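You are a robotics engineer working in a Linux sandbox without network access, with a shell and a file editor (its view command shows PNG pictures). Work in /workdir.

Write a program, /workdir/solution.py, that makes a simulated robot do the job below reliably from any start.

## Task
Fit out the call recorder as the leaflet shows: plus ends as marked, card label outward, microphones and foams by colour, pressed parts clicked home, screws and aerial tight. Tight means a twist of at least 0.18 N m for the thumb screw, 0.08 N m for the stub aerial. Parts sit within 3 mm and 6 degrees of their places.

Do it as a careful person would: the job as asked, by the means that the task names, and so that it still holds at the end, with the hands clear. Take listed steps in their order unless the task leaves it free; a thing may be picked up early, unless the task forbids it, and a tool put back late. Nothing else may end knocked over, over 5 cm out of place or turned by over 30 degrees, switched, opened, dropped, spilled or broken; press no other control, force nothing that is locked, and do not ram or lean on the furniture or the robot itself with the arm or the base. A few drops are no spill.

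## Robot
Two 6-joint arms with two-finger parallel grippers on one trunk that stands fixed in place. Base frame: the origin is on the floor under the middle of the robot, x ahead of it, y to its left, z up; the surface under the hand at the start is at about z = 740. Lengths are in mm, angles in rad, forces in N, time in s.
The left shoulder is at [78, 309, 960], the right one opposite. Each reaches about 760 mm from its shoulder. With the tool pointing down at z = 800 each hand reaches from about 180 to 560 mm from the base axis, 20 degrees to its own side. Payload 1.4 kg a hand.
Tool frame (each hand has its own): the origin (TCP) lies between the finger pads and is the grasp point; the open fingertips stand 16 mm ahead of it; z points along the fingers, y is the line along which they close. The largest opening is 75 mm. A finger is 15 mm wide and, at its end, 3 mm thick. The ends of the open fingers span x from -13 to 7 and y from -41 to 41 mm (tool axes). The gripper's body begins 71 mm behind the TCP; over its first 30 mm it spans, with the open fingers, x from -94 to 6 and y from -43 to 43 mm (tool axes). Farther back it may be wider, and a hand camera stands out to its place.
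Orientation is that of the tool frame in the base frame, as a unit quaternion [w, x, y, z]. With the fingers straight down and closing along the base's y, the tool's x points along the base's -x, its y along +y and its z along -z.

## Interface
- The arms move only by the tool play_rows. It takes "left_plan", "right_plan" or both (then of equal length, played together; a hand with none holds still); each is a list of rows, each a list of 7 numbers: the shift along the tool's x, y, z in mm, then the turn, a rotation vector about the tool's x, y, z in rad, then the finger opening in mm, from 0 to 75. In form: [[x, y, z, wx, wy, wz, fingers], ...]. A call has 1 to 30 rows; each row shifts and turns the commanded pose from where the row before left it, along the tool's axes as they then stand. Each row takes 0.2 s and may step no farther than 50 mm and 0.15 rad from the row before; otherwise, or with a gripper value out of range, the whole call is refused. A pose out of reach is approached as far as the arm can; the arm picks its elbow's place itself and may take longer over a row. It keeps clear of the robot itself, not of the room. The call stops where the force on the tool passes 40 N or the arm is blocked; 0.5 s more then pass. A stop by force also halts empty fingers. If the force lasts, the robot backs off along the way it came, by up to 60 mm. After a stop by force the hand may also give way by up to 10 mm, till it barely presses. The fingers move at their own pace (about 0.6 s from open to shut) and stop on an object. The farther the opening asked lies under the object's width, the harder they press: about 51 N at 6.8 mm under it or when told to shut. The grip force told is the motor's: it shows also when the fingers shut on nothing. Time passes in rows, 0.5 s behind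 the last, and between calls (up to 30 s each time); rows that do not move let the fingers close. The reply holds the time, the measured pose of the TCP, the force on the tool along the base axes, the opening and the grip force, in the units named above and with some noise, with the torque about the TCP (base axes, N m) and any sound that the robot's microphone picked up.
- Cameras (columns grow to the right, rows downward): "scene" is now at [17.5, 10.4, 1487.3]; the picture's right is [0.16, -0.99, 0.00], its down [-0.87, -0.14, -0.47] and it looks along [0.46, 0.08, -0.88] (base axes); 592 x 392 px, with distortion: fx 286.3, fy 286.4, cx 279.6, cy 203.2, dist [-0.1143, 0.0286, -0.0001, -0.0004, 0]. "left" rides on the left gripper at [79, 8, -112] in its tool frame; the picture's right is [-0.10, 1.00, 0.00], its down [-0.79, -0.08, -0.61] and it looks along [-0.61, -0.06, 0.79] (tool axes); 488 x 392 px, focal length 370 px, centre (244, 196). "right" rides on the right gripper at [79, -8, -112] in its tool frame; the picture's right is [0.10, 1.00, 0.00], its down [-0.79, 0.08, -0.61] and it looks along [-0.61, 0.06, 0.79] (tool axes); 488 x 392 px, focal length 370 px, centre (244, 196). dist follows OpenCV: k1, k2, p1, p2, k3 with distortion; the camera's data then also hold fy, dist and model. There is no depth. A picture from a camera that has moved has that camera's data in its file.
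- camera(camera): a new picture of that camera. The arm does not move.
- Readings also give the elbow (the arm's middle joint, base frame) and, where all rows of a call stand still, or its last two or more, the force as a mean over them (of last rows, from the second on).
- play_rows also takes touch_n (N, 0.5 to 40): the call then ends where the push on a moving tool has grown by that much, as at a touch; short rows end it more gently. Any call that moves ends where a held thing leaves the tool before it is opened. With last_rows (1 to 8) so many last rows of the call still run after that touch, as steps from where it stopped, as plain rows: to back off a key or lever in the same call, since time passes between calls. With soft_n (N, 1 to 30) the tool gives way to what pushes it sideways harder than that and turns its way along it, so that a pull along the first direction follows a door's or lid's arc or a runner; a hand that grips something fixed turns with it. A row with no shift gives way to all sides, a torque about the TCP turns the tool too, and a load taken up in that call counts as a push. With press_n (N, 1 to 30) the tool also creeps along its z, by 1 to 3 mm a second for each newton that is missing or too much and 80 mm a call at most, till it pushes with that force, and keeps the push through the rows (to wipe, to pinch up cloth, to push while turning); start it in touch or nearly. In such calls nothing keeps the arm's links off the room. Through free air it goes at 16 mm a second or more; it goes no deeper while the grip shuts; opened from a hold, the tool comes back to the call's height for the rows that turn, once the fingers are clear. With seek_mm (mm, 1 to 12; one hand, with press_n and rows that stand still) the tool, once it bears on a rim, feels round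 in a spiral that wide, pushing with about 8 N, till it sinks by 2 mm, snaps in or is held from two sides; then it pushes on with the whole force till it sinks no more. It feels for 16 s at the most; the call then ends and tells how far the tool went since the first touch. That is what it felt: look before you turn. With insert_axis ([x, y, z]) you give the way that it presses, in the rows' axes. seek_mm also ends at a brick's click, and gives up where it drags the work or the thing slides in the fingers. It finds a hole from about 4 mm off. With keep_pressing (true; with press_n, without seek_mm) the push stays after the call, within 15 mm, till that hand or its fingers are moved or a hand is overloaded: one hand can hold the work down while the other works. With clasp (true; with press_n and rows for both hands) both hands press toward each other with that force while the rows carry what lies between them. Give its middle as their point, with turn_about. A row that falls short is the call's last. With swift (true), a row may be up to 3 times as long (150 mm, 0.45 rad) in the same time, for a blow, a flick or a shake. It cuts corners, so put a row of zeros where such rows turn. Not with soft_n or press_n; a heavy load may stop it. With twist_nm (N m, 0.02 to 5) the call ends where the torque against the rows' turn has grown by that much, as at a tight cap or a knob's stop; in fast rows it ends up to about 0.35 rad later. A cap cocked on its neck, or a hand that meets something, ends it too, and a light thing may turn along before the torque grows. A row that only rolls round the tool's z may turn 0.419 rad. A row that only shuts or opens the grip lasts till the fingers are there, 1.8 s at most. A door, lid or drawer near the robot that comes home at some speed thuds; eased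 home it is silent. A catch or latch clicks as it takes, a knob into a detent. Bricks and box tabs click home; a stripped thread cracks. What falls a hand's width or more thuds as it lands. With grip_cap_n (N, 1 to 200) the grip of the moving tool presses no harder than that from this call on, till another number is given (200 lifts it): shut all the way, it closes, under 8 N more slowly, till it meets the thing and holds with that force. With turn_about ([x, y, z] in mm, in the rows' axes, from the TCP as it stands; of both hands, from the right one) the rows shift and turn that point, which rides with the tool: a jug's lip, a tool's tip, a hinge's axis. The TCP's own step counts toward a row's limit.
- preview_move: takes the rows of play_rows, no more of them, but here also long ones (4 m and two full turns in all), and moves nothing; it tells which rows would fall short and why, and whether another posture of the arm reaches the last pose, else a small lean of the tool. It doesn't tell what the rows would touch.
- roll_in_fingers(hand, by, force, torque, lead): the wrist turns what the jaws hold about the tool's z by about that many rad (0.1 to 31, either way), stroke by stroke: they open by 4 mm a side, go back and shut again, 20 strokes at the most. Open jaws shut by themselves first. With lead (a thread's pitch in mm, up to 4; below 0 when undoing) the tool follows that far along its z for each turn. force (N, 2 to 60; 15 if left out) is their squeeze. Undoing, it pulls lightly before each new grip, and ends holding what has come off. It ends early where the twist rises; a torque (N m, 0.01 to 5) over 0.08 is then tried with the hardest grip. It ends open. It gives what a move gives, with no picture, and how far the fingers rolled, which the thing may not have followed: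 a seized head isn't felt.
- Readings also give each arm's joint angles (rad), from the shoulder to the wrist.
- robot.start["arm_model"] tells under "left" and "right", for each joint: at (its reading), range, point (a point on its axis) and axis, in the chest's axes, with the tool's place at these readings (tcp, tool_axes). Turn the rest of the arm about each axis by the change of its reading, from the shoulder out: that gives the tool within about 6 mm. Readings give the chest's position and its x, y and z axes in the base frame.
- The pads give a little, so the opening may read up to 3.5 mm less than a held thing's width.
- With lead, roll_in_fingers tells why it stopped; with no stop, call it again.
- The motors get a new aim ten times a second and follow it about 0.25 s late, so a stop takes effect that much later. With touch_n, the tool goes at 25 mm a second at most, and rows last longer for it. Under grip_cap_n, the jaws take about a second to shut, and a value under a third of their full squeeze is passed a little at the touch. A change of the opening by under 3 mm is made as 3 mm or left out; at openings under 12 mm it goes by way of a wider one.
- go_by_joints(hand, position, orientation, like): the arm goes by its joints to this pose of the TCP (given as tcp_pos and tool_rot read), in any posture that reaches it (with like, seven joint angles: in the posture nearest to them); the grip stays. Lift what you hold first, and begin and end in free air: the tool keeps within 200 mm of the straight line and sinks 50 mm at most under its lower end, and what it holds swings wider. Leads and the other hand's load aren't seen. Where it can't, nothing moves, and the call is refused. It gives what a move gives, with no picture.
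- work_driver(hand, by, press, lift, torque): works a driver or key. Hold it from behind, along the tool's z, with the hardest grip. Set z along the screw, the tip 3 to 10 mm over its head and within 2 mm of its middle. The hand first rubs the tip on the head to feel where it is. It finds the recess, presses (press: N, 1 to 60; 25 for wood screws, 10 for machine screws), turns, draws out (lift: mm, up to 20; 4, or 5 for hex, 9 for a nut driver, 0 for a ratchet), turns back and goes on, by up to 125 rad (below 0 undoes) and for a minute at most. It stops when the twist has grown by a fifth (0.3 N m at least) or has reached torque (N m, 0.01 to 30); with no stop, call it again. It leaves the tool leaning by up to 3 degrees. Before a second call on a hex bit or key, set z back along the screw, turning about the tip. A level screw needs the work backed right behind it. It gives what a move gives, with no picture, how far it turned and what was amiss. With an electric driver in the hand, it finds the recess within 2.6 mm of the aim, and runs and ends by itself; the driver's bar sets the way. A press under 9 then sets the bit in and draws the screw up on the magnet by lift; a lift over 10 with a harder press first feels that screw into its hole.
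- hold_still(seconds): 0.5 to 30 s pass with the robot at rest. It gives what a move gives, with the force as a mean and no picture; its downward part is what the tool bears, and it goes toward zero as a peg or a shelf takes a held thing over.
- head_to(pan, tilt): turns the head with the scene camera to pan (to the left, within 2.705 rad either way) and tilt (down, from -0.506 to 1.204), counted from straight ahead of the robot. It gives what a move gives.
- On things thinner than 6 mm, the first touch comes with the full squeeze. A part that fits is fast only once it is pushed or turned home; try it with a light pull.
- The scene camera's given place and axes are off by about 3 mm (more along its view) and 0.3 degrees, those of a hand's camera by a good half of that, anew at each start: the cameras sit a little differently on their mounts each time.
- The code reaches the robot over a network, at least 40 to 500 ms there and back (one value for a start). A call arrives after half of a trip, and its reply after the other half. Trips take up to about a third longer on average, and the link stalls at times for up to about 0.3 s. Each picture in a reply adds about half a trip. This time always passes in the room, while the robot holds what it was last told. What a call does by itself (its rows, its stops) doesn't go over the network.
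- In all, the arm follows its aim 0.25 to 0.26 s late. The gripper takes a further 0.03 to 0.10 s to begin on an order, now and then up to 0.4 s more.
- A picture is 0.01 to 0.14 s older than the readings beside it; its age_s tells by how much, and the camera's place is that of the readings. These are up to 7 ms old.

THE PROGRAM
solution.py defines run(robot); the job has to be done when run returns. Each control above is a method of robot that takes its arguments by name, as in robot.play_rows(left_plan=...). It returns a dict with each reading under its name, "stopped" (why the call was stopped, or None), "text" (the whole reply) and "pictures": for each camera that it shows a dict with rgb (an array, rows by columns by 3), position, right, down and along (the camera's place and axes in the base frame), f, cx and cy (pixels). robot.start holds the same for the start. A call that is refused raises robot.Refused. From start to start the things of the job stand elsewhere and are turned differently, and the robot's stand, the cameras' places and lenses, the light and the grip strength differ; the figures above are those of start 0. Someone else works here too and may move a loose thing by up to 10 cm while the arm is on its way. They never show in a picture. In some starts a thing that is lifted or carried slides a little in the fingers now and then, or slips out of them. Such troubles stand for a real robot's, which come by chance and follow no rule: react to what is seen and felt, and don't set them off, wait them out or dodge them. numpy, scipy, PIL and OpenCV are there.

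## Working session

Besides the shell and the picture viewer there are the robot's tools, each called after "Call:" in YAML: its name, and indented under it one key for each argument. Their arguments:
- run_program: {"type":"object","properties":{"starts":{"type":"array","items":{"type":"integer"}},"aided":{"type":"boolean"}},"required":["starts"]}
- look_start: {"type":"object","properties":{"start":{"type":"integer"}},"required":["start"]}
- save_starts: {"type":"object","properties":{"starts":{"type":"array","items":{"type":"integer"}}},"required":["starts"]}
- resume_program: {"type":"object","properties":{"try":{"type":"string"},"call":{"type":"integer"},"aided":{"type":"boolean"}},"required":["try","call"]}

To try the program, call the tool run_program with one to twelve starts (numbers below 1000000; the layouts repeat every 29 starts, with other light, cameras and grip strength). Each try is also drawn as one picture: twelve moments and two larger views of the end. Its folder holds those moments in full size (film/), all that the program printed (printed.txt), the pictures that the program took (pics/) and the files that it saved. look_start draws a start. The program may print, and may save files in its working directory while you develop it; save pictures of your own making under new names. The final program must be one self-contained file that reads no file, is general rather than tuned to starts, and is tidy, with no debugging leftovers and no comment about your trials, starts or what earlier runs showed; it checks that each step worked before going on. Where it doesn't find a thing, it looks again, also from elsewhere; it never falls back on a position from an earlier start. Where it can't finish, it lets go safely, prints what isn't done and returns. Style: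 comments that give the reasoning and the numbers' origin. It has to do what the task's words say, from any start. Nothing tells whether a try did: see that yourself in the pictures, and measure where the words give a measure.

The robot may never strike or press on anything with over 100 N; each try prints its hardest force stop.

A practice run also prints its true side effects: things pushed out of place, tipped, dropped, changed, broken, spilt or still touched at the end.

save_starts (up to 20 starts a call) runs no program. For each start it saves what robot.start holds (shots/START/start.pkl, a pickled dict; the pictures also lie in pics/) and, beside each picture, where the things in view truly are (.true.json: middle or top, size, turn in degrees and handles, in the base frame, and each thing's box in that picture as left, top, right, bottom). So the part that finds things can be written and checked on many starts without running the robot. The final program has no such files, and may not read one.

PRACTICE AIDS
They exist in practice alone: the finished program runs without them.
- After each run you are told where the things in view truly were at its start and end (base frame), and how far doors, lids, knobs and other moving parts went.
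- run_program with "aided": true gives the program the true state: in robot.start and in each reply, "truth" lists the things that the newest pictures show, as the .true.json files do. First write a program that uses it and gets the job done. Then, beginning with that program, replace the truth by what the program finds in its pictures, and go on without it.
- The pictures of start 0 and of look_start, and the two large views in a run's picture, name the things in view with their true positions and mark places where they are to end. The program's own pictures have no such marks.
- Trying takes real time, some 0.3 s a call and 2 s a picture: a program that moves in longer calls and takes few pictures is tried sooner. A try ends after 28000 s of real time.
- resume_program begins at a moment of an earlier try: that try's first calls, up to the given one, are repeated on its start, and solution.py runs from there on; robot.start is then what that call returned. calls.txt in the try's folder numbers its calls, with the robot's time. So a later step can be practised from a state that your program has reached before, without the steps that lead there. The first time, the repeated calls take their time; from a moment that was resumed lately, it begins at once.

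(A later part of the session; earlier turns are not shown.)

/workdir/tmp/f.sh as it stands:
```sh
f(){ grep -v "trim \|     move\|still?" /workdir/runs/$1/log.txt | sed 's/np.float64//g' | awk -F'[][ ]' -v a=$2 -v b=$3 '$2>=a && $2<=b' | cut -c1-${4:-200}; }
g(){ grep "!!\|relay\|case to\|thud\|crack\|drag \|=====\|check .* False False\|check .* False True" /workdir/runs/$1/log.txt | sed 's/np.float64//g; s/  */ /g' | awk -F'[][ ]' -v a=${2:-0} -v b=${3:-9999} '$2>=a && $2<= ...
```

```bash
cd /workdir && . tmp/f.sh; for s in 1004 1010 116 117 118 120 122 123 125 127 129; do echo "== $s: $(grep '!!\|thud' runs/039_start$s/log.txt | sed 's/Trying again: //; s/ [0-9]*\] *!*/]/' | cut -c1-70 | tr '\n' ';')"; done; g 039_start1011 800 1100 170
```

```text
== 1004: [146] stopped in row 5 (left hand): the held thing left the tool; the ;[637] stopped in row 30 (left hand): the held thing left the tool; the;[792] stopped in row 29 (right hand): the held thing left the tool; th;[932] there is no room for the hand;[1221] the yellow foam did not find its way in;[1408] The recorder is fitted out.;
== 1010: [310] the card has missed its slot;[1118] The recorder is fitted out.;
== 116: [672] there is no room for the hand;[830] stopped in row 18 (left hand): the held thing left the tool; the;[1178] the yellow foam did not find its way in;[1258] The recorder is fitted out.;
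== 117: [783] the fingers shut to 19.2 mm on the yellow microphone;[928] the red microphone did not go down into its place;[1025] the red foam did not find its way in;[1153] The recorder is fitted out.;
== 118: [323] the card has missed its slot;[531] the drier did not find its way in;[647] the drier did not find its way in;[766] the drier did not find its way in;[1389] the red microphone is out of reach;[1604] The recorder is fitted out.;
== 120: [39] stopped in row 11 (right hand): the held thing left the tool; the;[1081] The recorder is fitted out.;
== 122: [266] the fingers shut to 51.9 mm on the cell 2;[354] no card or no case is to be seen;[424] the drier is not where it was;[660] stopped in row 20 (right hand): the held thing left the tool; th;[1389] The recorder is fitted out.;
== 123: [188] stopped in row 5 (left hand): the held thing left the tool; the ;[760] stopped in row 29 (right hand): the held thing left the tool; th;[1048] the fingers shut to 25.3 mm on the red microphone;[1070] the fingers shut to 25.0 mm on the red microphone;[1266] The recorder is fitted out.;
== 125: [241] stopped in row 10 (left hand): the held thing left the tool; the;[1096] there is no room for the hand;[1220] The recorder is fitted out.;
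== 127: [1238] The recorder is fitted out.;
== 129: [723] the aerial is not where it was;[740] the aerial is not where it was;[1040] the yellow microphone did not find its way in;[1202] the yellow microphone did not find its way in;[1367] the yellow microphone did not find its way in;[1476] stopped in row 10 (right hand): the held thing left the tool; t;[1684] The recorder is fitted out.;
[892 1638] ===== aerial aerial right 2.9 [-0. 0. -1.] [477.0, -540.0, 804.0] yaw -98.0 tilt 0
[931 1695] check aerial False False 0 True [0.19 3.47 0.01] [363.0, -179.0, 818.0] yaw 21.0 tilt 0 [303.0, -179.0, 764.0] yaw -90.0 tilt 0
[1002 1851] !! Trying again: the aerial does not turn true
[1017 1872] !! Trying again: the aerial is not in its thread
[1021 1878] ===== aerial aerial right 3.2 [-0.01 0. -1. ] [352.0, -183.0, 815.0] yaw -166.0 tilt 0
[1037 1901] !! Trying again: the aerial or the case is not where it was
[1048 1921] !! Trying again: no aerial or no case is to be seen
[1059 1949] !! Trying again: no aerial or no case is to be seen
[1070 1973] !! Trying again: no aerial or no case is to be seen
[1072 1979] !! Trying again: no aerial or no case is to be seen
[1074 1981] !! Trying again: no aerial or no case is to be seen
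[1076 1983] !! Trying again: no aerial or no case is to be seen
[1078 1985] !! Trying again: no aerial or no case is to be seen
[1080 1988] !! Trying again: no aerial or no case is to be seen
[1082 1990] !! Trying again: no aerial or no case is to be seen
```

```bash
cd /workdir; . tmp/f.sh; f 039_start1011 925 1050 200
```

```text
[925 1688] glided [0.08 0.51 2.48] [2.9, 0.9, 2.6]
[931 1695] look right [('case', (0.8), (0.51)), ('aerial', (0.69), (1.0))] ov/0931.jpg
[931 1695] check aerial False False 0 True [0.19 3.47 0.01] [363.0, -179.0, 818.0] yaw 21.0 tilt 0 [303.0, -179.0, 764.0] yaw -90.0 tilt 0
[931 1695] advance aerial
[935 1704] look right [('aerial', (0.64), (1.0))] ov/0935.jpg
[938 1708] look right [('aerial', (0.65), (1.0))] ov/0938.jpg
[941 1713] at grip 21 [-0.23  0.17 -0.89  0.   -0.   -0.  ]
[941 1713] strokes of 3.9 right 27.8 [363.0, -179.0, 818.0] yaw 21.0 tilt 0
[944 1717] shut 20.4 16.7
[946 1724]  stroke 0 0.06 3.5 [ 0.08 -1.17  0.58  0.    0.   -0.04] [1.7, -1.1, 2.3] 20.4 
[951 1736] shut 20.4 16.7
[953 1743]  stroke 1 0.0 7.1 [-1.09 -0.55  1.72 -0.    0.   -0.02] [2.2, -1.9, 1.8] 20.4 
[958 1754] shut 20.4 16.3
[960 1762]  stroke 2 0.03 10.6 [ 0.04 -0.24  1.1  -0.    0.   -0.01] [1.6, -1.7, 2.0] 20.4 
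[966 1774] shut 20.4 15.9
[968 1781]  stroke 3 0.01 14.2 [-0.04 -0.5   1.69  0.    0.01 -0.02] [1.9, -0.8, 1.3] 20.4 
[973 1792] shut 20.2 16.3
[975 1800]  stroke 4 0.13 17.7 [-0.1  -0.71  1.44 -0.01  0.01 -0.05] [3.0, -1.2, 1.7] 20.5 
[980 1811] shut 20.2 16.1
[982 1818]  stroke 5 0.18 21.2 [ 0.98 -0.96  3.63  0.    0.   -0.04] [2.7, -0.1, 0.8] 20.6 
[990 1833] shut 20.5 16.8
[991 1836]  stroke 6 0.15 22.2 [ 7.04  9.94  3.3  -0.05  0.03 -0.04] [-3.6, -3.1, 2.2] 20.7 
[999 1846] shut 20.4 18.9
[1000 1848]  stroke 7 0.2 23.2 [10.8   9.63  2.57 -0.04  0.03 -0.04] [-4.1, -3.0, 2.4] 20.7 
[1002 1851] !! Trying again: the aerial does not turn true
[1005 1855] advance aerial
[1009 1860] look right [('aerial', (0.68), (1.0))] ov/1009.jpg
[1013 1866] look right [('aerial', (0.69), (1.0))] ov/1013.jpg
[1017 1872] at grip 14 [ 0.04  1.45 -1.21 -0.   -0.   -0.  ]
[1017 1872] !! Trying again: the aerial is not in its thread
[1021 1878] advance aerial
[1021 1878] ===== aerial aerial right 3.2 [-0.01  0.   -1.  ] [352.0, -183.0, 815.0] yaw -166.0 tilt 0
[1025 1886] look right [('aerial', (0.73), (0.97))] ov/1025.jpg
[1028 1889] look right [('aerial', (0.71), (0.95))] ov/1028.jpg
[1030 1892] at grip 14 [ 0.24  1.01  0.02 -0.   -0.01  0.  ]
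[1031 1894] shut 19.9 56.4
[1032 1896] lifted [ 0.04  0.61 22.41  0.01  0.    0.  ]
[1034 1897] look right [('aerial', (0.65), (0.94))] ov/1034.jpg
[1034 1897] in hand [-1.55  0.1   0.9  -0.08  0.11 -1.57] aerial:[-0.1 -0.8  2.7]
[1034 1897] advance aerial
[1037 1901] look right [('case', 0.0, (0.47)), ('aerial', (0.68), (0.97))] ov/1037.jpg
[1037 1901] !! Trying again: the aerial or the case is not where it was
[1040 1907] advance aerial
[1043 1910] lost case
[1043 1910] inspect right [ 304.42 -177.83  764.15] doubt: ['case', 'leaflet'] ov/1043.jpg
[1046 1918] survey ov/1046.jpg
[1048 1921] survey ov/1048.jpg
[1048 1921] !! Trying again: no aerial or no case is to be seen
[1050 1927] advance aerial
```

```bash
cd /workdir; cat dev/p8_job.py
```

```text
from p7_hands import *

# --------------------------------------------------------------------- job

class Place:
    """Where a part goes on its host. It first meets the host `entry` mm over that place,
    finds its way in from `capture` mm aside (along the host's x and y), and then rests `loose`
    mm over it till it is pushed (with `push` N at most) or turned (to `torque` N m)."""

    def __init__(self, name, parts, host, local, entry, capture, loose, push=0.0, clicks=False, torque=0.0):
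        self.name, self.parts, self.host, self.local = name, parts, host, local
        self.entry, self.capture, self.loose = entry, capture * np.ones(2), loose
        self.push, self.clicks, self.torque = push, clicks, torque
        self.kind, self.part = parts[0].kind, None      # part: the one that is fitted here
        self.lead = self.kind.middle if self.kind is CELL else np.zeros(3)      # the point that is aimed
        self.searches = 0       # how often its part has been searched for in vain
        self.balks = 0          # how often no hand has had room at its part
        self.setbacks = 0       # how often fetching its part has gone wrong
        self.misses = 0         # how often the held part has not gone in
        self.pushes = 0         # how often it has had the full push
        self.turned = 0.0       # how far it has been screwed in, in rad
        self.felt = False       # whether it has clicked, or stopped the turning hand

    @property
    def pose(self):
        return self.host.pose @ self.local

    def goals(self):
        """Both ends of the drier are alike."""
        flips = (0, np.pi) if self.kind is DRIER else (0,)
        return [self.pose @ about(self.kind.middle, np.r_[0, 0, 0, a, 0, 0]) for a in flips]

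    def miss(self, part):
        """How far a part is from here sideways and upward, and by what angle."""
        way = part.centre - apply(self.pose, self.kind.middle)
        if self.kind.turns:
            return norm(way[:2]), way[2], norm(gap(self.pose, part.pose)[3:])
        return norm(way[:2]), way[2], min(np.arccos(np.clip(goal[:3, 2] @ part.pose[:3, 2], -1, 1)) for goal in self.goals())

    def holds(self, part):
        """Whether a part rests in the mouth of this place."""
        aside, high, angle = self.miss(part)
        if self.kind.big:
            return aside < 4 and high < self.loose + 2 and angle < 0.04
        return aside < 6 + 10 * angle and -6 < high < self.loose + 5 and angle < 0.25


class Aim:
    """A held part on its way to a place, and how it is to be turned there."""

    def __init__(self, stance, part, place):
        self.arm, self.part, self.place = stance.arm, part, place
        self.spin = inv(place.pose) @ stance.tool @ part.local
        self.lead = apply(inv(self.spin), place.lead)       # the aimed point, on the part

    @property
    def tip(self):
        """The aimed point, on the tool."""
        return apply(self.part.local, self.lead)

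    @property
    def over(self):
        """Where that point is, counted from where it is to end."""
        return apply(self.part.pose, self.lead) - apply(self.place.pose @ self.spin, self.lead)

    def tool(self, height, aside=(0, 0)):
        return shift(*aside, height) @ self.place.pose @ self.spin @ inv(self.part.local)

    def trim(self, height, aside, within, **options):
        """Sets the part at this height, to `within` mm sideways."""
        kind = self.part.kind
        yaw = 0.005 if kind.big else 0.02 if kind.turns or kind is CELL else 0.2
        self.arm.trim(self.tip, self.tool(height, aside), (within, 1.8, 0.012 if kind.big else 0.03, yaw), **options)

    def poise(self, height, aside):
        """Sets the part so that a dip will bring it to the mouth at `aside`. Returns where it will truly come."""
        drift, entry = self.arm.arc(self.tip)[0][:2], self.place.entry
        self.trim(height, aside - drift * (height - entry), max(0.35 * self.place.capture.min(), 0.4), drift=drift)
        return self.over[:2] + drift * (self.over[2] - entry)

    def dip(self, height):
        self.arm.dip(self.tip, self.over[2] - height)

    def probe(self, height):
        """Whether the part gets down to this height. It goes in dips that press with some 5 N where they meet a rim."""
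        lead, stalls = 5 / (STIFF[1] * self.arm.arc(self.tip)[1] ** 2), 0
        while self.over[2] > height and stalls < 2:
            before = self.over[2]
            self.dip(max(min(before, max(self.place.entry, before - 4.5)) - lead, height - 4.5))
            stalls += before - self.over[2] < 1.5
        return self.over[2] < height


class Job(Hands):
    """Fits out the recorder."""

    def __init__(self, robot):
        super().__init__(robot)
        w = self.world
        self.origin = None      # where the block stood, if it has had to be moved
        # In the leaflet's order. A push fit takes 25 N at most.
        lying = turn(HALF * Y) @ shift(-CELL.middle)        # all four plus marks are on the cradles' +x side
        self.places = [Place("cell", w.cells, w.case, shift(*xy, 22) @ lying, 18, 2, 8, 32, True) for xy in CRADLES]
        self.places += [Place("card", [w.card], w.case, shift(*SLOT, FLOOR), 11, (4, 0.8), 5, 32, True),
                        Place("drier", [w.drier], w.case, shift(*RING, FLOOR), 9, 1.2, 0, 8),
                        Place("lid", [w.lid], w.case, shift(0, BOSSES[0][1], RIM - 6), 6, 1.2, 0, 12)]
        self.places += [Place("thumb screw", w.screws, w.lid, shift(x, 0, 0), 23, 1.6, 5.7, torque=0.18) for x, _ in BOSSES]
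        self.places += [Place("aerial", [w.aerial], w.case, shift(*STUD, DECK), 9, 1.4, 3, torque=0.08)]
        self.places += [Place(c + " microphone", [w.microphones[c]], w.case, shift(*xy, DECK - 12), 12, 1.8, 2, 32, True)
                        for c, xy in reversed(SOCKETS.items())]
        for colour, foam in w.foams.items():
            foam.perch = Place(colour + " foam", [foam], w.case, shift(*SOCKETS[colour], 69), 24, 2.2, 1.5, 32, True)
            self.places.append(foam.perch)

    # ---------------------------------------------------------- planning
    def puts(self, part, goals, keys):
        """Of the (arm, grip) in `keys`, those that can put a part at a goal, with their costs."""
        obstacles, out = self.planner.obstacles([part]), {}
        for arm, grip in keys:
            costs = [s.cost for goal in goals for s in self.planner.stances(arm, part, goal, grip, obstacles, placing=True)]
            if costs:
                out[arm, grip] = min(costs)
        return out

    def direct(self, part, place, takes, choosy=True):
        """(cost, stance) of the best way to take a part and fit it in one go, or None.
        A screw's head is too short to be swivelled into line by the pads."""
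        keys = [key for key, s in takes.items() if not choosy or (s.grip.fits and not (s.swivel and part.kind is SCREW))]
        puts = self.puts(part, place.goals(), keys)
        return min(((takes[key].cost + cost, takes[key]) for key, cost in puts.items()), key=lambda t: t[0], default=None)

    def stops(self, part, tilts, avoid=()):
        """Poses on the table, at these tilts, where a part may be laid down for a while; best first, with their costs."""
        world, kind = self.world, part.kind
        obstacles, reach = self.planner.obstacles([part], extra=avoid), min(kind.size, 60)
        step, yaws = (20, 12) if kind.big else (40, 8)
        spots = np.mgrid[280:580:step, -480:481:step, TABLE:TABLE + 1].reshape(3, -1).T
        room = obstacles.distances(np.c_[spots + 12 * Z, np.full(len(spots), reach)], far=60, table=False)
        room = np.minimum(room, world.inside(spots) - reach - 40)       # round things may roll
        far = np.max([np.linalg.norm((spots - arm.foot[:3, 3])[:, :2], axis=1) for arm in world.arms], 0)
        cost = np.maximum(far - 480, 0) / 60 + 30 / np.maximum(room, 1)
        for k, tilt in itertools.product([k for k in np.argsort(cost) if room[k] > 12], tilts):
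            lying = turn(tilt * Y) @ shift(-kind.middle)
            lying[2, 3] -= apply(lying, kind.mesh.points)[:, 2].min()
            for yaw in np.arange(yaws) * 2 * np.pi / yaws if tilt or kind.turns else [0]:
                pose = shift(spots[k]) @ turn(yaw * Z) @ lying
                balls = moved(pose, kind.balls)
                if not kind.big or min(obstacles.clearance(balls, table=False), world.inside(balls).min() - 15) > 12:
                    yield cost[k], pose

    def detour(self, part, takes, place=None, avoid=()):
        """(cost, stance, pose) of the best way to lay a part down elsewhere, or None.
        It costs 100 more if the part can't be taken from there straight to its place."""
        planner, obstacles = self.planner, self.planner.obstacles([part])
        fitting = [(arm, grip) for arm in self.world.arms for grip in GRIPS[part.kind] if grip.fits]
        ends = self.puts(part, place.goals(), fitting) if place else {}
        starts, finals, options = sorted(takes, key=lambda key: takes[key].cost), sorted(ends, key=ends.get), []
        tilts = {part.kind.tilts[0], min(part.kind.tilts, key=lambda tilt: abs(np.cos(tilt) - part.pose[2, 2]))}
        poses, enough, most = (1000, 40, 400) if part.kind.big else (300, 12, 80)       # bounds on the time spent
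        for cost, pose in itertools.islice(self.stops(part, tilts, avoid), poses):
            puts = ((takes[a, g], s) for a, g in starts[:20]
                    for s in planner.stances(a, part, pose, g, obstacles, placing=True))
            for take, put in itertools.islice(puts, 1):
                onward = (s.cost + ends[a, g] for a, g in finals for s in planner.stances(a, part, pose, g, obstacles)[:1])
                rest = min(itertools.islice(onward, 4), default=100 * bool(place))
                options.append((cost + take.cost + put.cost + rest, take, pose))
            if sum(o[0] < 100 for o in options) > enough or len(options) > most:
                break
        return min((o for o in options if norm(gap(part.pose, o[2]) * (1, 1, 1, 80, 80, 0)) > 30 or o[0] < 100),
                   key=lambda o: o[0], default=None)

    def relay(self, part, detour):
        """Carries out a detour; with none, drags the part."""
        if detour is None:
            return self.drag(part)
        _, stance, pose = detour
        log("relay", part.name, stance.arm.name, round(_, 1), pose[:3, 3], pose[:3, 2])
        self.lift(part, stance)
        self.set_down(stance.arm, pose)

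    def put_aside(self, arm):
        """Lays down whatever a hand holds: as it rests, or else aslant, so that it tips over the last bit.
        If the fingertips stand out beyond it, it is let go a little higher."""
        body = self.world.held(arm)
        tilts = body.kind.tilts + ([-0.15, 0.15] if body.kind.big else [1.2, 1.9, 0.8, 2.3, 0.4, 2.7])
        for height, tilt in itertools.product((0, 8, 20), tilts):
            for _, pose in itertools.islice(self.stops(body, [tilt]), 300):
                if self.placing(arm, [shift(height * Z) @ pose]):
                    return self.set_down(arm, shift(height * Z) @ pose)
        raise Trouble(f"there is nowhere to put the {body.name}")

    def unblock(self, part):
        """Lays another loose part elsewhere, if only that is in the hand's way. Returns whether it has."""
        near = drum(200, (TABLE, TABLE + 60), part.centre[:2])
        for other in self.world.known([part, self.world.card]):
            loose = not (other.kind.big or other.fitted)
            if loose and norm(other.centre - part.centre) < 200 and self.planner.takes(part, [other]):
                detour = self.detour(other, self.planner.takes(other), avoid=[near])
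                if detour:
                    self.relay(other, detour)
                    return True
        return False

    def shunt(self, part):
        """Draws the block, and what stands on it, a little away from a part that lies along it.
        It has to stay within 5 cm of its place. Returns whether it has."""
        world, block = self.world, self.world.block
        if not block.known:
            return False
        gaps = {b: np.abs(apply(inv(block.pose), b.centre))[:2] - BLOCK.solids[0][1][:2] for b in world.known([block])}
        if not 0 < gaps[part].max() < 40:
            return False
        self.origin = block.centre if self.origin is None else self.origin
        left, wall = 26 - norm(block.centre - self.origin), block.pose[:3, gaps[part].argmax()]
        load = [b for b in gaps if gaps[b].max() < 0]
        obstacles = self.planner.obstacles([block, *load])
        ways = [apply(turn(a * Z), left * np.sign((block.centre - part.centre) @ wall) * wall) for a in (0, -0.4, 0.4)]
        ways = [way for way in ways if obstacles.clearance(moved(shift(way) @ block.pose, BLOCK.balls), table=False) > 5]
        if left < 12 or not ways or not self.planner.rake(block, ways):
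            return False
        for body in load:
            body.put(body.pose, world.freedom(body), block)
        self.drag(block, ways)
        return True

    def fetch(self, parts, place):
        """Takes one of these parts in a grip that will fit it, or brings one nearer to that."""
        takes = {p: self.planner.takes(p) for p in parts}
        if not any(takes.values()):
            if self.unblock(parts[0]) or (place.balks and self.shunt(parts[0])):
                return
            place.balks += 1        # by turns, it is tried with less room and dragged
            takes = {p: self.planner.takes(p, strict=not place.balks % 2) for p in parts}
        plans = [(*plan, p) for p in parts for plan in [self.direct(p, place, takes[p])] if plan]
        if not plans:
            part = max(parts, key=lambda p: len(takes[p]))
            if part is self.world.card:
                return self.place_case()
            detour = self.detour(part, takes[part], place)
            makeshift = (detour is None or detour[0] > 100) and self.direct(part, place, takes[part], choosy=False)
            if not makeshift:
                return self.relay(part, detour)
            plans = [(*makeshift, part)]
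        _, stance, part = min(plans, key=lambda plan: plan[0])
        log("=====", place.name, part.name, stance.arm.name, round(_, 1), stance.tool[:3, 2], truth_line(part))
        place.misses, place.pushes, place.turned, place.felt = 0, 0, 0.0, False
        self.lift(part, stance)

    # ------------------------------------------------------------ the case
    def awkwardness(self, pose):
        """What speaks against working on the case at this pose: each place has to be
        in reach of an upright hand, best of the one on whose side its part lies."""
        world, cost = self.world, 0.0
        feet = np.array([arm.foot[:2, 3] for arm in world.arms])
        for place in self.places:
            if place.part is None:
                local = place.local if place.host is world.case else self.places[6].local @ place.local
< truncated lines 258-410 >
... place.lead, 0.5 * way
        log("upright", aim.over @ place.pose[:3, :3], arm.reply[arm.name + "_force"])
        return aim.over[:2]

    def study(self, place):
        """The hand that holds the card sees it on edge, which doesn't show how it leans in its own plane.
        So a free hand looks at its face: in the other one, or in the slot, where it may be wedged on a corner."""
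        world, card, wedges = self.world, self.world.card, []
        holder = card.parent if card.parent in world.arms else None
        if holder:
            self.travel(holder, holder.solve(shift(380, 220 * holder.side, 900) @ DOWN))
        else:
            for lean in both(0.3, 0.55, 0.8, 1.05, 1.3):
                side, sin, cos = np.sign(lean), abs(np.sin(lean)), np.cos(lean)
                corner = shift(side * (12 - 24 * sin ** 2), 0, 12 - 24 * sin * cos)
                wedges.append(place.pose @ corner @ turn(lean * Y) @ shift(-12 * side * X))
        view = self.face(card.centre, [a for a in world.arms if a is not holder], 300 if holder else 240, card.pose[:3, 1])
        if view:
            world.sight(view, world.case)
            world.belief.loosen(card.slot, (2, 0, 3, 0, 0.15, 0))
            card.sure = bool(world.sight(view, card, 0.5, guesses=wedges) or holder)
            log("study", card.sure, gap(place.pose if not holder else holder.pose @ inv(self.grips[holder].pose), card.pose), card.pose[:3, 2], errs(world, [card, world.case]), truth_line(card), view)

    def seat(self, arm, place):
        """Lowers the held part into the mouth of its place. Returns the stance."""
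        part = self.world.held(arm)
        choices = [place.goals()]
        if part.kind is CARD:
            # At 0.14 rad, its low corner sinks 3 mm before the other one meets the rim.
            choices = [[place.pose @ turn(a * Y) for a in both(lean)] for lean in (0.14, 0.09)]
        stance = next(filter(None, (self.placing(arm, goals) for goals in choices)), None)
        place.misses += 1
        if stance is None:
            place.misses += 3
            raise Trouble(f"the {part.name} lies badly in the hand")
        aim = Aim(stance, part, place)
        self.line_up(aim)
        if part.kind.soft:
            # A foam cocks on the head's rim up to 5 mm down. Once it is well beyond
            # that it is let go, lest it pinch the head, and slides on by itself.
            self.feel(aim, 7.5)
            self.relax(arm)
            arm.set_grip(self.grips[arm].width + 3)
            arm.play([arm.aim] * 2)
            part.local = inv(arm.pose) @ shift(0, 0, place.loose) @ place.pose
            return stance
        aside = self.thread(aim) if part.kind is CARD else self.feel(aim, min(4.5, (place.entry - place.loose) / 2))
        self.glide(arm, aim.tool(place.loose - 4, aside), 3)
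        log("glided", aim.over, arm.reply[arm.name + "_force"])
        if aim.over[2] > place.loose + 2.5 and "snap" not in arm.heard:
            self.press(arm, aim.tip, 6)
        doubt = np.clip((place.entry - place.loose) / 2, 3.5, 5)       # a picture may misjudge the height by 3 mm
        if (aim.over[2] > place.loose + doubt or norm(aim.over[:2]) > 9) and "snap" not in arm.heard:
            raise Trouble(f"the {part.name} did not go down into its place")
        return stance

    def press(self, arm, tip, most):
        """Pushes straight down at `tip`, harder and harder, till there is a click."""
        start, arm.load = arm.pose, np.zeros(3)
        for force in np.linspace(0, most, 1 + int(np.ceil(most / 6)))[1:]:
            q = arm.solve(shift(0, 0, (arm.pose - start)[2, 3]) @ start, 0.02)
            q = arm.q.copy() if q is None else q
            arm.bear(tip, q, force + np.array([-4, -2, -1, 0, 0]))
            log("bear", force, (arm.pose - start)[:3, 3], arm.reply[arm.name + "_force"], arm.reply["stopped"], self.peek(arm))
            if arm.reply["stopped"] or "snap" in arm.heard:
                break
        arm.bear(tip, arm.q.copy(), force * np.array([0.6, 0.3, 0, 0]))

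    def peek(self, arm):  # DEV
        pass  # DEV

    def press_home(self, arm, place, tip=None):
        self.press(arm, apply(self.world.held(arm).local, place.lead) if tip is None else tip, place.push)
        place.pushes += 1
        place.felt |= "snap" in arm.heard

    def tamp(self, part, place):
        """Pushes a foam down with the fingertips on its top; in a grip it would pinch the microphone."""
        grip, obstacles = Grip(shift(0, 0, part.kind.length) @ DOWN @ shift(-FINGERTIP), 0), self.planner.obstacles([part])
        stance = min((s for arm in self.world.arms for s in self.planner.stances(arm, part, part.pose, grip, obstacles)),
                     key=lambda s: s.cost, default=None)
        if stance is None:
            raise Trouble(f"the hand can't stand over the {part.name}")
        self.hover(stance, part)
        stance = self.follow_up(part, stance)
        arm, arm.grip, arm.heard = stance.arm, 8, ""
        self.glide(arm, stance.raised(7), 6)
        arm.trim(FINGERTIP, stance.raised(7), (1.2, 3, 0.03, 0.2), 5)
        self.glide(arm, stance.tool, 4, 0)
        self.press_home(arm, place, FINGERTIP)
        part.put(place.pose, (1, 1, 3, 0.03, 0.03, 0), place.host)
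        self.draw_back(arm, part)

    def sweep(self, arm, part, pose, grip):
        """The longest run of stances, 15 degrees apart, through which a hand can turn clockwise."""
        stances = sorted(self.planner.stances(arm, part, pose, grip, self.planner.obstacles([part])),
                         key=lambda s: -arm.solve(s.tool)[5])
        breaks = [k + 1 for k, (a, b) in enumerate(zip(stances, stances[1:])) if norm(gap(a.tool, b.tool)[3:]) > 0.3]
        return max(np.split(np.array(stances, object), breaks), key=len)

    def tighten(self, part, place):
        """Turns a screw or the aerial, stroke by stroke, till it is tight. Both have a pitch of 1 mm."""
        def due():
            return shift(0, 0, max(place.loose - place.turned / (2 * np.pi), 0)) @ place.pose

        part.put(due(), (0.7, 0.7, 1.5, 0.02, 0.02, 0), place.host)
        run = max((self.sweep(arm, part, part.pose, grip) for arm in self.world.arms
                   for grip in GRIPS[part.kind] if grip.pose[2, 2] < -0.99), key=len)
        if len(run) < 4:
            raise Trouble(f"there is no room to turn the {part.name}")
        arm, grip, opening = run[0].arm, run[0].grip, min(s.opening for s in run)
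        first, axis = inv(part.pose) @ run[0].tool, inv(grip.pose)[:3, 3]
        self.approach(part, run[0])
        if not place.holds(part):
            raise Trouble(f"the {part.name} is not in its thread")
        # A stroke has to fit into one call. The pads slip at some 0.013 N m for each newton
        # of grip; they are set to slip at about twice the twist asked, which spares the thread.
        span, squeeze, stiff = min((len(run) - 1) * np.pi / 12, 3.9), 10 + 90 * place.torque, 0
        log("strokes of", span, arm.name, opening, truth_line(part))
        for _ in range(int(2 * np.pi * (place.loose + 2) / span) + 8):
            path = [arm.solve(due() @ first @ about(axis, np.r_[0, 0, 0, 0, 0, a]), 0.02) for a in np.arange(0, span, 0.132)]
            path = [q for q in path if q is not None][:9 if stiff else None]       # slipping pads creep off the head
            if not path:
                raise Trouble(f"the {part.name} is out of reach")
            self.go(arm, [q for q in path[::-1] if q[5] > arm.q[5]] or path[:1], 1)
            arm.trim(GRASP, arm.frames(path[0])[-1], (1.2, 2, 0.03, 0.1), 4)
            self.shut(part, run[0], squeeze)
            arm.load, arm.load_at = -3 * Z, GRASP       # a light push starts the thread
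            arm.follow(path, 0)
            stop, twist = arm.reply["stopped"] or "", abs(arm.reply[arm.name + "_torque"][2])
            place.turned += abs(path[0][5] - arm.q[5])
            astray = norm((apply(arm.pose, axis) - place.pose[:3, 3])[:2])
            log(" stroke", _, round(twist, 2), round(place.turned, 1), gap(arm.frames(path[-1])[-1], arm.pose), arm.reply[arm.name + "_force"], arm.width, stop)
            self.relax(arm)
            arm.set_grip(opening, grip_cap_n=200)
            if astray > 15 or (stop and "left the tool" not in stop):
                raise Trouble(stop or f"the {part.name} does not turn true")
            # The joints' friction adds up to 0.08 N m to the reading. So the twist has to be felt
            # twice, and more often if it comes before the thread can have run down.
            if twist > place.torque + 0.08:
                stiff += 1
            elif stop or twist > 0.11:
                squeeze *= 1.15     # the pads slip too soon
            if stiff >= (2 if place.turned > 5 * place.loose else 4):
                place.felt = True
                break
        part.put(due(), (0.7, 0.7, 1.5, 0.02, 0.02, 0), place.host)
        self.draw_back(arm, part)

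    def fit(self, arm, place):
        """Sets the held part into its place, and presses it home if the hand stands upright."""
        part, arm.heard = self.world.held(arm), ""
        stance = self.seat(arm, place)
        if place.push and not part.kind.soft and arm.pose[2, 2] < -0.95:
            self.press_home(arm, place)
        place.felt |= "snap" in arm.heard
        self.let_go(arm, stance.opening, place.host)

    def finish(self, part, place):
        """Brings home a part that rests in the mouth of its place."""
        if place.torque:
            return self.tighten(part, place)
        if part.kind.soft:
            return self.tamp(part, place)
        upright = [s for s in self.planner.takes(part).values() if s.tool[2, 2] < -0.95 and s.grip.fits]
        if not upright:
            raise Trouble(f"the hand can't stand over the {part.name}")
        stance = self.approach(part, min(upright, key=lambda s: s.cost + 30 * s.tool[2, 2]))
        self.take(part, stance)
        self.press_home(stance.arm, place)
        self.let_go(stance.arm, stance.opening, place.host)

    def check(self, part, place):
        """Counts a part as fitted if it has clicked, or is tight and looks so. Where only the pictures
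        can tell, they must have shown it within narrower bounds; a part that should have clicked
        must also have had the full push twice."""
        if part is self.world.card and not place.felt:
            self.study(place)
        aside, high, angle = place.miss(part)
        if place.felt:
            home = place.clicks or (aside < 6 and -6 < high < 3 and angle < 0.2)
        else:
            home = (part.sure and aside < 3 and -4 < high < 2.5 and angle < (0.025 if part.kind.big else 0.11)
                    and not place.torque and place.pushes >= 2 * place.clicks)
        log("check", part.name, home, place.felt, place.pushes, part.sure, np.array([aside, high, angle]), truth_line(part), truth_line(self.world.case))
        place.felt &= home
        if home:
            part.put(part.pose if part.kind.big else place.pose, np.repeat([0.3, 0.002], 3), place.host)
            part.sure = part.fitted = True
            place.part = part

    def advance(self, place):
        """One step toward having a part fitted at this place. Returns whether it is."""
        world = self.world
        self.locate()
        arm = next((a for a in world.arms if world.held(a)), None)
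        parts = [p for p in place.parts if p.known and not p.fitted]
        if not (parts and world.case.known):
            place.searches += 1
            for body in [world.case, *place.parts]:
                body.unseen |= place.searches < 3       # it may have been overlooked
            world.mirages.clear()       # or wrongly doubted
            raise Trouble(f"no {place.name} or no case is to be seen")
        part = world.held(arm) if arm else next((p for p in parts if place.holds(p)), None)
        if arm and (part not in parts or (place.misses > 2 and part is not world.card)):
            self.change_grip(arm)       # a card can't be taken off the table, so it stays in the hand
        elif arm:
            if part is world.card and place.misses:
                self.study(place)
            self.fit(arm, place)
            self.check(part, place)
        elif part:
            self.finish(part, place)
            self.check(part, place)
        elif self.awkwardness(world.case.pose) < 8 or self.place_case():
            try:
                self.fetch(parts, place)
            except Trouble:
                self.distrust(parts, place)
                raise
        return place.part is not None

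    def change_grip(self, arm):
        """Lays down a part that hasn't gone in. Next time, grips like this one are chosen less readily."""
        kind, used = self.world.held(arm).kind, self.grips[arm]
        self.put_aside(arm)
        for grip in GRIPS[kind]:
            grip.cost += max(4 - norm(gap(used.pose, grip.pose) * (0.2, 0.2, 0.2, 8, 8, 8)), 0)

    def distrust(self, parts, place):
        """What can't be taken time after time may be a shadow or a piece of something else: it is searched for elsewhere."""
        place.setbacks += 1
        for part in parts if place.setbacks % 4 == 0 else ():
            if not (part.kind.turns or part.parent in self.world.arms):
                self.world.mirages.append((part.kind, part.centre))
                self.world.lose(part)

    def persist(self, step, tries):
        """Repeats a step till it tells that it is done."""
        troubled = False
        for _ in range(tries):
            try:
                if troubled:
                    self.recover()
                troubled = False
                if step():
                    return True
            except (Trouble, self.robot.Refused) as trouble:
                print("Trying again:", trouble)
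                troubled = True
        return False

    def tidy(self):
        """Empties both hands and takes them out of the way."""
        self.recover()
        for arm in self.world.arms:
            if self.world.held(arm):
                self.put_aside(arm)
            self.park(arm)
        return True

    def prepare(self):
        """One step toward knowing where all things are and having the case within reach. Returns whether it is so."""
        self.locate()
        return self.world.case.known and self.place_case()

    def work(self):
        """The whole job. Each step builds on those before it, so the work ends at one that can't be done."""
        if self.persist(self.survey, 4):
            self.persist(self.prepare, 12)
            for place in self.places:
                if not self.persist(lambda: self.advance(place), 24):
                    break
        self.persist(self.tidy, 4)
        undone = [place.name for place in self.places if place.part is None]
        print("Not fitted: " + ", ".join(undone) if undone else "The recorder is fitted out.")
```

```bash
cd /workdir; sed -n 250,415p dev/p8_job.py
```

```text
    def awkwardness(self, pose):
        """What speaks against working on the case at this pose: each place has to be
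        in reach of an upright hand, best of the one on whose side its part lies."""
        world, cost = self.world, 0.0
        feet = np.array([arm.foot[:2, 3] for arm in world.arms])
        for place in self.places:
            if place.part is None:
                local = place.local if place.host is world.case else self.places[6].local @ place.local
                far = np.linalg.norm(apply(pose @ local, place.lead)[:2] - feet, axis=1)
                near = np.linalg.norm(np.mean([p.centre[:2] for p in place.parts], 0) - feet, axis=1).argmin()
                limit = 470 if place.torque else 490
                cost += max(far.min() - limit, 0) / 3 + np.clip(far[near] - limit, 0, 60) / 150
        return cost

    def card_cost(self, pose, takes):
        """The card can't be laid down, so with the case at this pose one of its `takes` has to fit it."""
        goal, trunk = pose @ self.places[4].local, self.planner.trunk
        return min((0.4 * (take.cost + put.cost) - 2 for (arm, grip), take in takes.items() for put in
                    self.planner.stances(arm, self.world.card, goal, grip, trunk, placing=True)), default=20 * bool(takes))

    def place_case(self):
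        """One step toward having the case within reach. Returns whether it is there."""
        world, planner, case = self.world, self.planner, self.world.case
        small = [b for b in world.known() if not b.kind.big and not b.rides(case) and b.parent is None]
        large = planner.obstacles([case] + small + [b for b in world.known() if b.rides(case)])
        corners = np.array([(x, y, 0) for x in (-115, 115) for y in (-81, 81)])
        rim = np.array([(*(a + (b - a) * t)[:2], 8, 3) for a, b in zip(corners[[0, 1, 3, 2]], corners[[1, 3, 2, 0]])
                        for t in np.arange(0, 1, 0.1)])

        def outlook(pose):
            own = Obstacles([slab((-115, 115), (-81, 81), (0, 60))])
            blocking = [b for b in small if own.clearance(moved(inv(pose) @ b.pose, b.kind.balls), table=False) < 22]
            return self.awkwardness(pose), large.clearance(moved(pose, rim), far=70, table=False), blocking

        options = []
        for x, y, yaw in np.mgrid[310:480:20, -200:201:25, 0:6.28:np.pi / 12].reshape(3, -1).T:
            pose = shift(x, y, TABLE) @ turn(yaw * Z)
            if world.inside(apply(pose, corners)).min() > 25 and self.awkwardness(pose) < 5:
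                cost, room, blocking = outlook(pose)
                if room > 14:
                    options.append((cost + 20 / room + 1.2 * len(blocking) + 1, len(options), pose, blocking))
        cards = planner.takes(world.card) if world.card.known and not world.card.fitted else {}
        staying = self.awkwardness(case.pose) + self.card_cost(case.pose, cards)
        log("case: staying", staying, "best", [round(o[0], 1) for o in sorted(options)[:3]])
        if not options or staying < min(options)[0] + 1:
            return True
        takes, best = planner.takes(case), None
        for cost, _, pose, blocking in sorted(options)[:200]:
            if best and cost > best[0] - 1.5:
                break
            cost += self.card_cost(pose, cards)
            obstacles = planner.obstacles([case] + blocking)
            for (arm, grip), take in sorted(takes.items(), key=lambda t: t[1].cost)[:12]:
                for put in planner.stances(arm, case, pose, grip, obstacles, placing=True)[:1]:
                    total = cost + 0.4 * (take.cost + put.cost)
                    if best is None or total < best[0]:
                        best = total, take, pose, blocking
        if staying < (best[0] - 1.5 if best else 8):
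            return True
        if best is None:
            self.drag(case)
            return False
        _, take, pose, blocking = best
        log("case to", pose[:2, 3], yaw_of(pose), take.arm.name, take.grip.width, take.tool[:3, 2], [b.name for b in blocking])
        if blocking:
            avoid = [(pose @ shift(0, 0, 25), np.array([125, 91, 25]), False)]
            self.relay(blocking[0], self.detour(blocking[0], planner.takes(blocking[0]), avoid=avoid))
        else:
            self.lift(case, take)
            self.set_down(take.arm, pose)
        return False

    # ------------------------------------------------------------- fitting
    def line_up(self, aim):
        """Brings the held part over its place, and looks at both."""
        world, arm, part, place = self.world, aim.arm, aim.part, aim.place
        hosts = [world.case] + [place.host] * (place.host is not world.case)
        # The lid comes down a little away from the deck, whose top is 12 mm over the rim.
        # The card is looked at beside its slot, which looks like its edge.
        clear, away = {LID: (12, 3), CARD: (place.entry + 3, 16)}.get(part.kind, (place.entry, 0))
        shy = -away * world.case.pose[:2, 1]
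        self.park(world.other(arm))
        self.travel(arm, arm.solve(aim.tool(clear + 30, shy), 0.03))
        self.look(arm, *hosts, part)
        if not (self.gripping(arm, part) and world.case.sure):
            raise Trouble(f"the {part.name} or the case is not where it was")
        shy *= part is world.lid
        self.glide(arm, aim.tool(clear + 14, shy), 8, 0)
        self.glide(arm, aim.tool(clear + 6, shy), 3)
        self.look(arm, *hosts, *[part] * (part is not world.card), slid=1.5)
        log("in hand", gap(inv(self.grips[arm].pose), part.local), errs(world, [*hosts, part]))

    def feel(self, aim, depth):
        """Hops till the held part sinks `depth` mm into the mouth of its place. The pictures leave some doubt of
        where that is: each hop goes for the likeliest spot, and one that fails makes those round it unlikely."""
        world, arm, part, place = self.world, aim.arm, aim.part, aim.place
        point, height = apply(part.pose, aim.lead), place.entry + (3 if part is world.lid else 4.5)
        A = (part.motion(point) - place.host.motion(point))[:2]
        doubt, spots = 2 * A @ world.belief.cov @ A.T + np.eye(2), square(41) * 6
        chance = np.exp(-0.5 * (spots @ np.linalg.inv(doubt) * spots).sum(1)) + 0.01
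        mouth = place.host.pose[:2, :2] / place.capture
        near = np.linalg.norm((spots[:, None] - spots) @ mouth, axis=-1) < 1
        rest = np.inf       # the height at which the last hop ended
        for _ in range(3 if part.kind.soft else 12):
            if part is world.lid and rest > place.entry + 2:
                # It is over the deck, or has come to rest on it.
                aim.dip(17)
                shy = -3 * world.case.pose[:2, 1]
                aim.trim(17, shy, 1.2, tries=4)
                self.glide(arm, aim.tool(8.5, shy), 3)
            aside = aim.poise(height, spots[(near @ chance * (1 - 0.002 * (spots ** 2).sum(1))).argmax()])
            if part.kind.soft:
                # A foam that meets the rim slides in the light grip, which only a picture tells.
                aim.dip(place.entry - 2)
                self.glide(arm, aim.tool(place.entry - 11, aside), 2)
                self.look(arm, part, slid=2, guesses=[shift(0, 0, place.entry - aim.over[2]) @ part.pose])
            sunk = aim.over[2] < place.entry - depth if part.kind.soft else aim.probe(place.entry - depth)
            if not (sunk or part.kind.turns or part.kind.soft) and arm.pose[2, 2] > -0.9:
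                # A slanted hand gives way at the wrist, so its dips hardly press, and shove the part against the wall.
                log("slanted", aim.over @ place.host.pose[:3, :3])
                self.press(arm, aim.tip, 6)
                sunk = aim.over[2] < place.entry - depth
            log("hop", aside @ place.host.pose[:2, :2], "->", aim.over @ place.host.pose[:3, :3], arm.reply[arm.name + "_force"], np.sqrt(np.diag(doubt)))
            if sunk:
                return (aside + aim.over[:2]) / 2
            chance[np.linalg.norm((spots - aside) @ mouth, axis=1) < 1] *= 0.15
            rest = aim.over[2]
            if part is not world.lid:
                height = np.clip(rest + 4, height, place.entry + 9)
            aim.dip(height)
        place.misses += 2 * part.kind.soft      # it has slid as far as the fingers allow
        raise Trouble(f"the {part.name} did not find its way in")

    def thread(self, aim):
        """Starts the card in its slot, which is only 0.6 mm longer and 1 mm wider than it. It goes in aslant, its low
        corner 4 mm short of one end; then it is drawn to that end, sunk, and set upright. Returns where the slot is."""
        arm, card, place = aim.arm, aim.part, aim.place
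        lean, side = abs(aim.spin[0, 2]), np.sign(aim.spin[0, 2])
        way, aim.lead = side * place.pose[:3, 0], 12 * side * X
        aim.spin = shift(8 * side * X) @ aim.spin @ shift(-aim.lead)
        # A touch on the slot's wall tells how far the card stands out of the fingers.
        aim.poise(place.entry + 8, 3.4 * place.pose[:2, 1])
        aim.probe(place.entry - 7)
        log("touch", aim.over @ place.pose[:3, :3], arm.reply[arm.name + "_force"])
        if abs(aim.over[2] - place.entry) < 6:
            card.local = inv(arm.pose) @ shift(0, 0, place.entry - aim.over[2]) @ card.pose
        aim.dip(place.entry + 4.5)
        self.feel(aim, 8.5 * lean)
        arm.load_at = aim.tip
        for pull in (2, 2.6, 3.2):      # more would turn it in the fingers
            arm.load = pull * way
            arm.unload()
            log("pulled", aim.over @ place.pose[:3, :3], arm.reply[arm.name + "_force"])
            if norm(aim.over[:2]) > 12.5:       # the slot's end would have held it
                raise Trouble("the card has missed its slot")
            if aim.probe(place.entry - 5):
                break
            log("drawn", aim.over @ place.pose[:3, :3], arm.reply[arm.name + "_force"])
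        aim.spin, arm.load = np.eye(4), way - 3 * Z
        self.glide(arm, aim.tool(aim.over[2], aim.over[:2]), 2, 1)
        aim.lead, arm.load = place.lead, 0.5 * way
        log("upright", aim.over @ place.pose[:3, :3], arm.reply[arm.name + "_force"])
        return aim.over[:2]

    def study(self, place):
        """The hand that holds the card sees it on edge, which doesn't show how it leans in its own plane.
```

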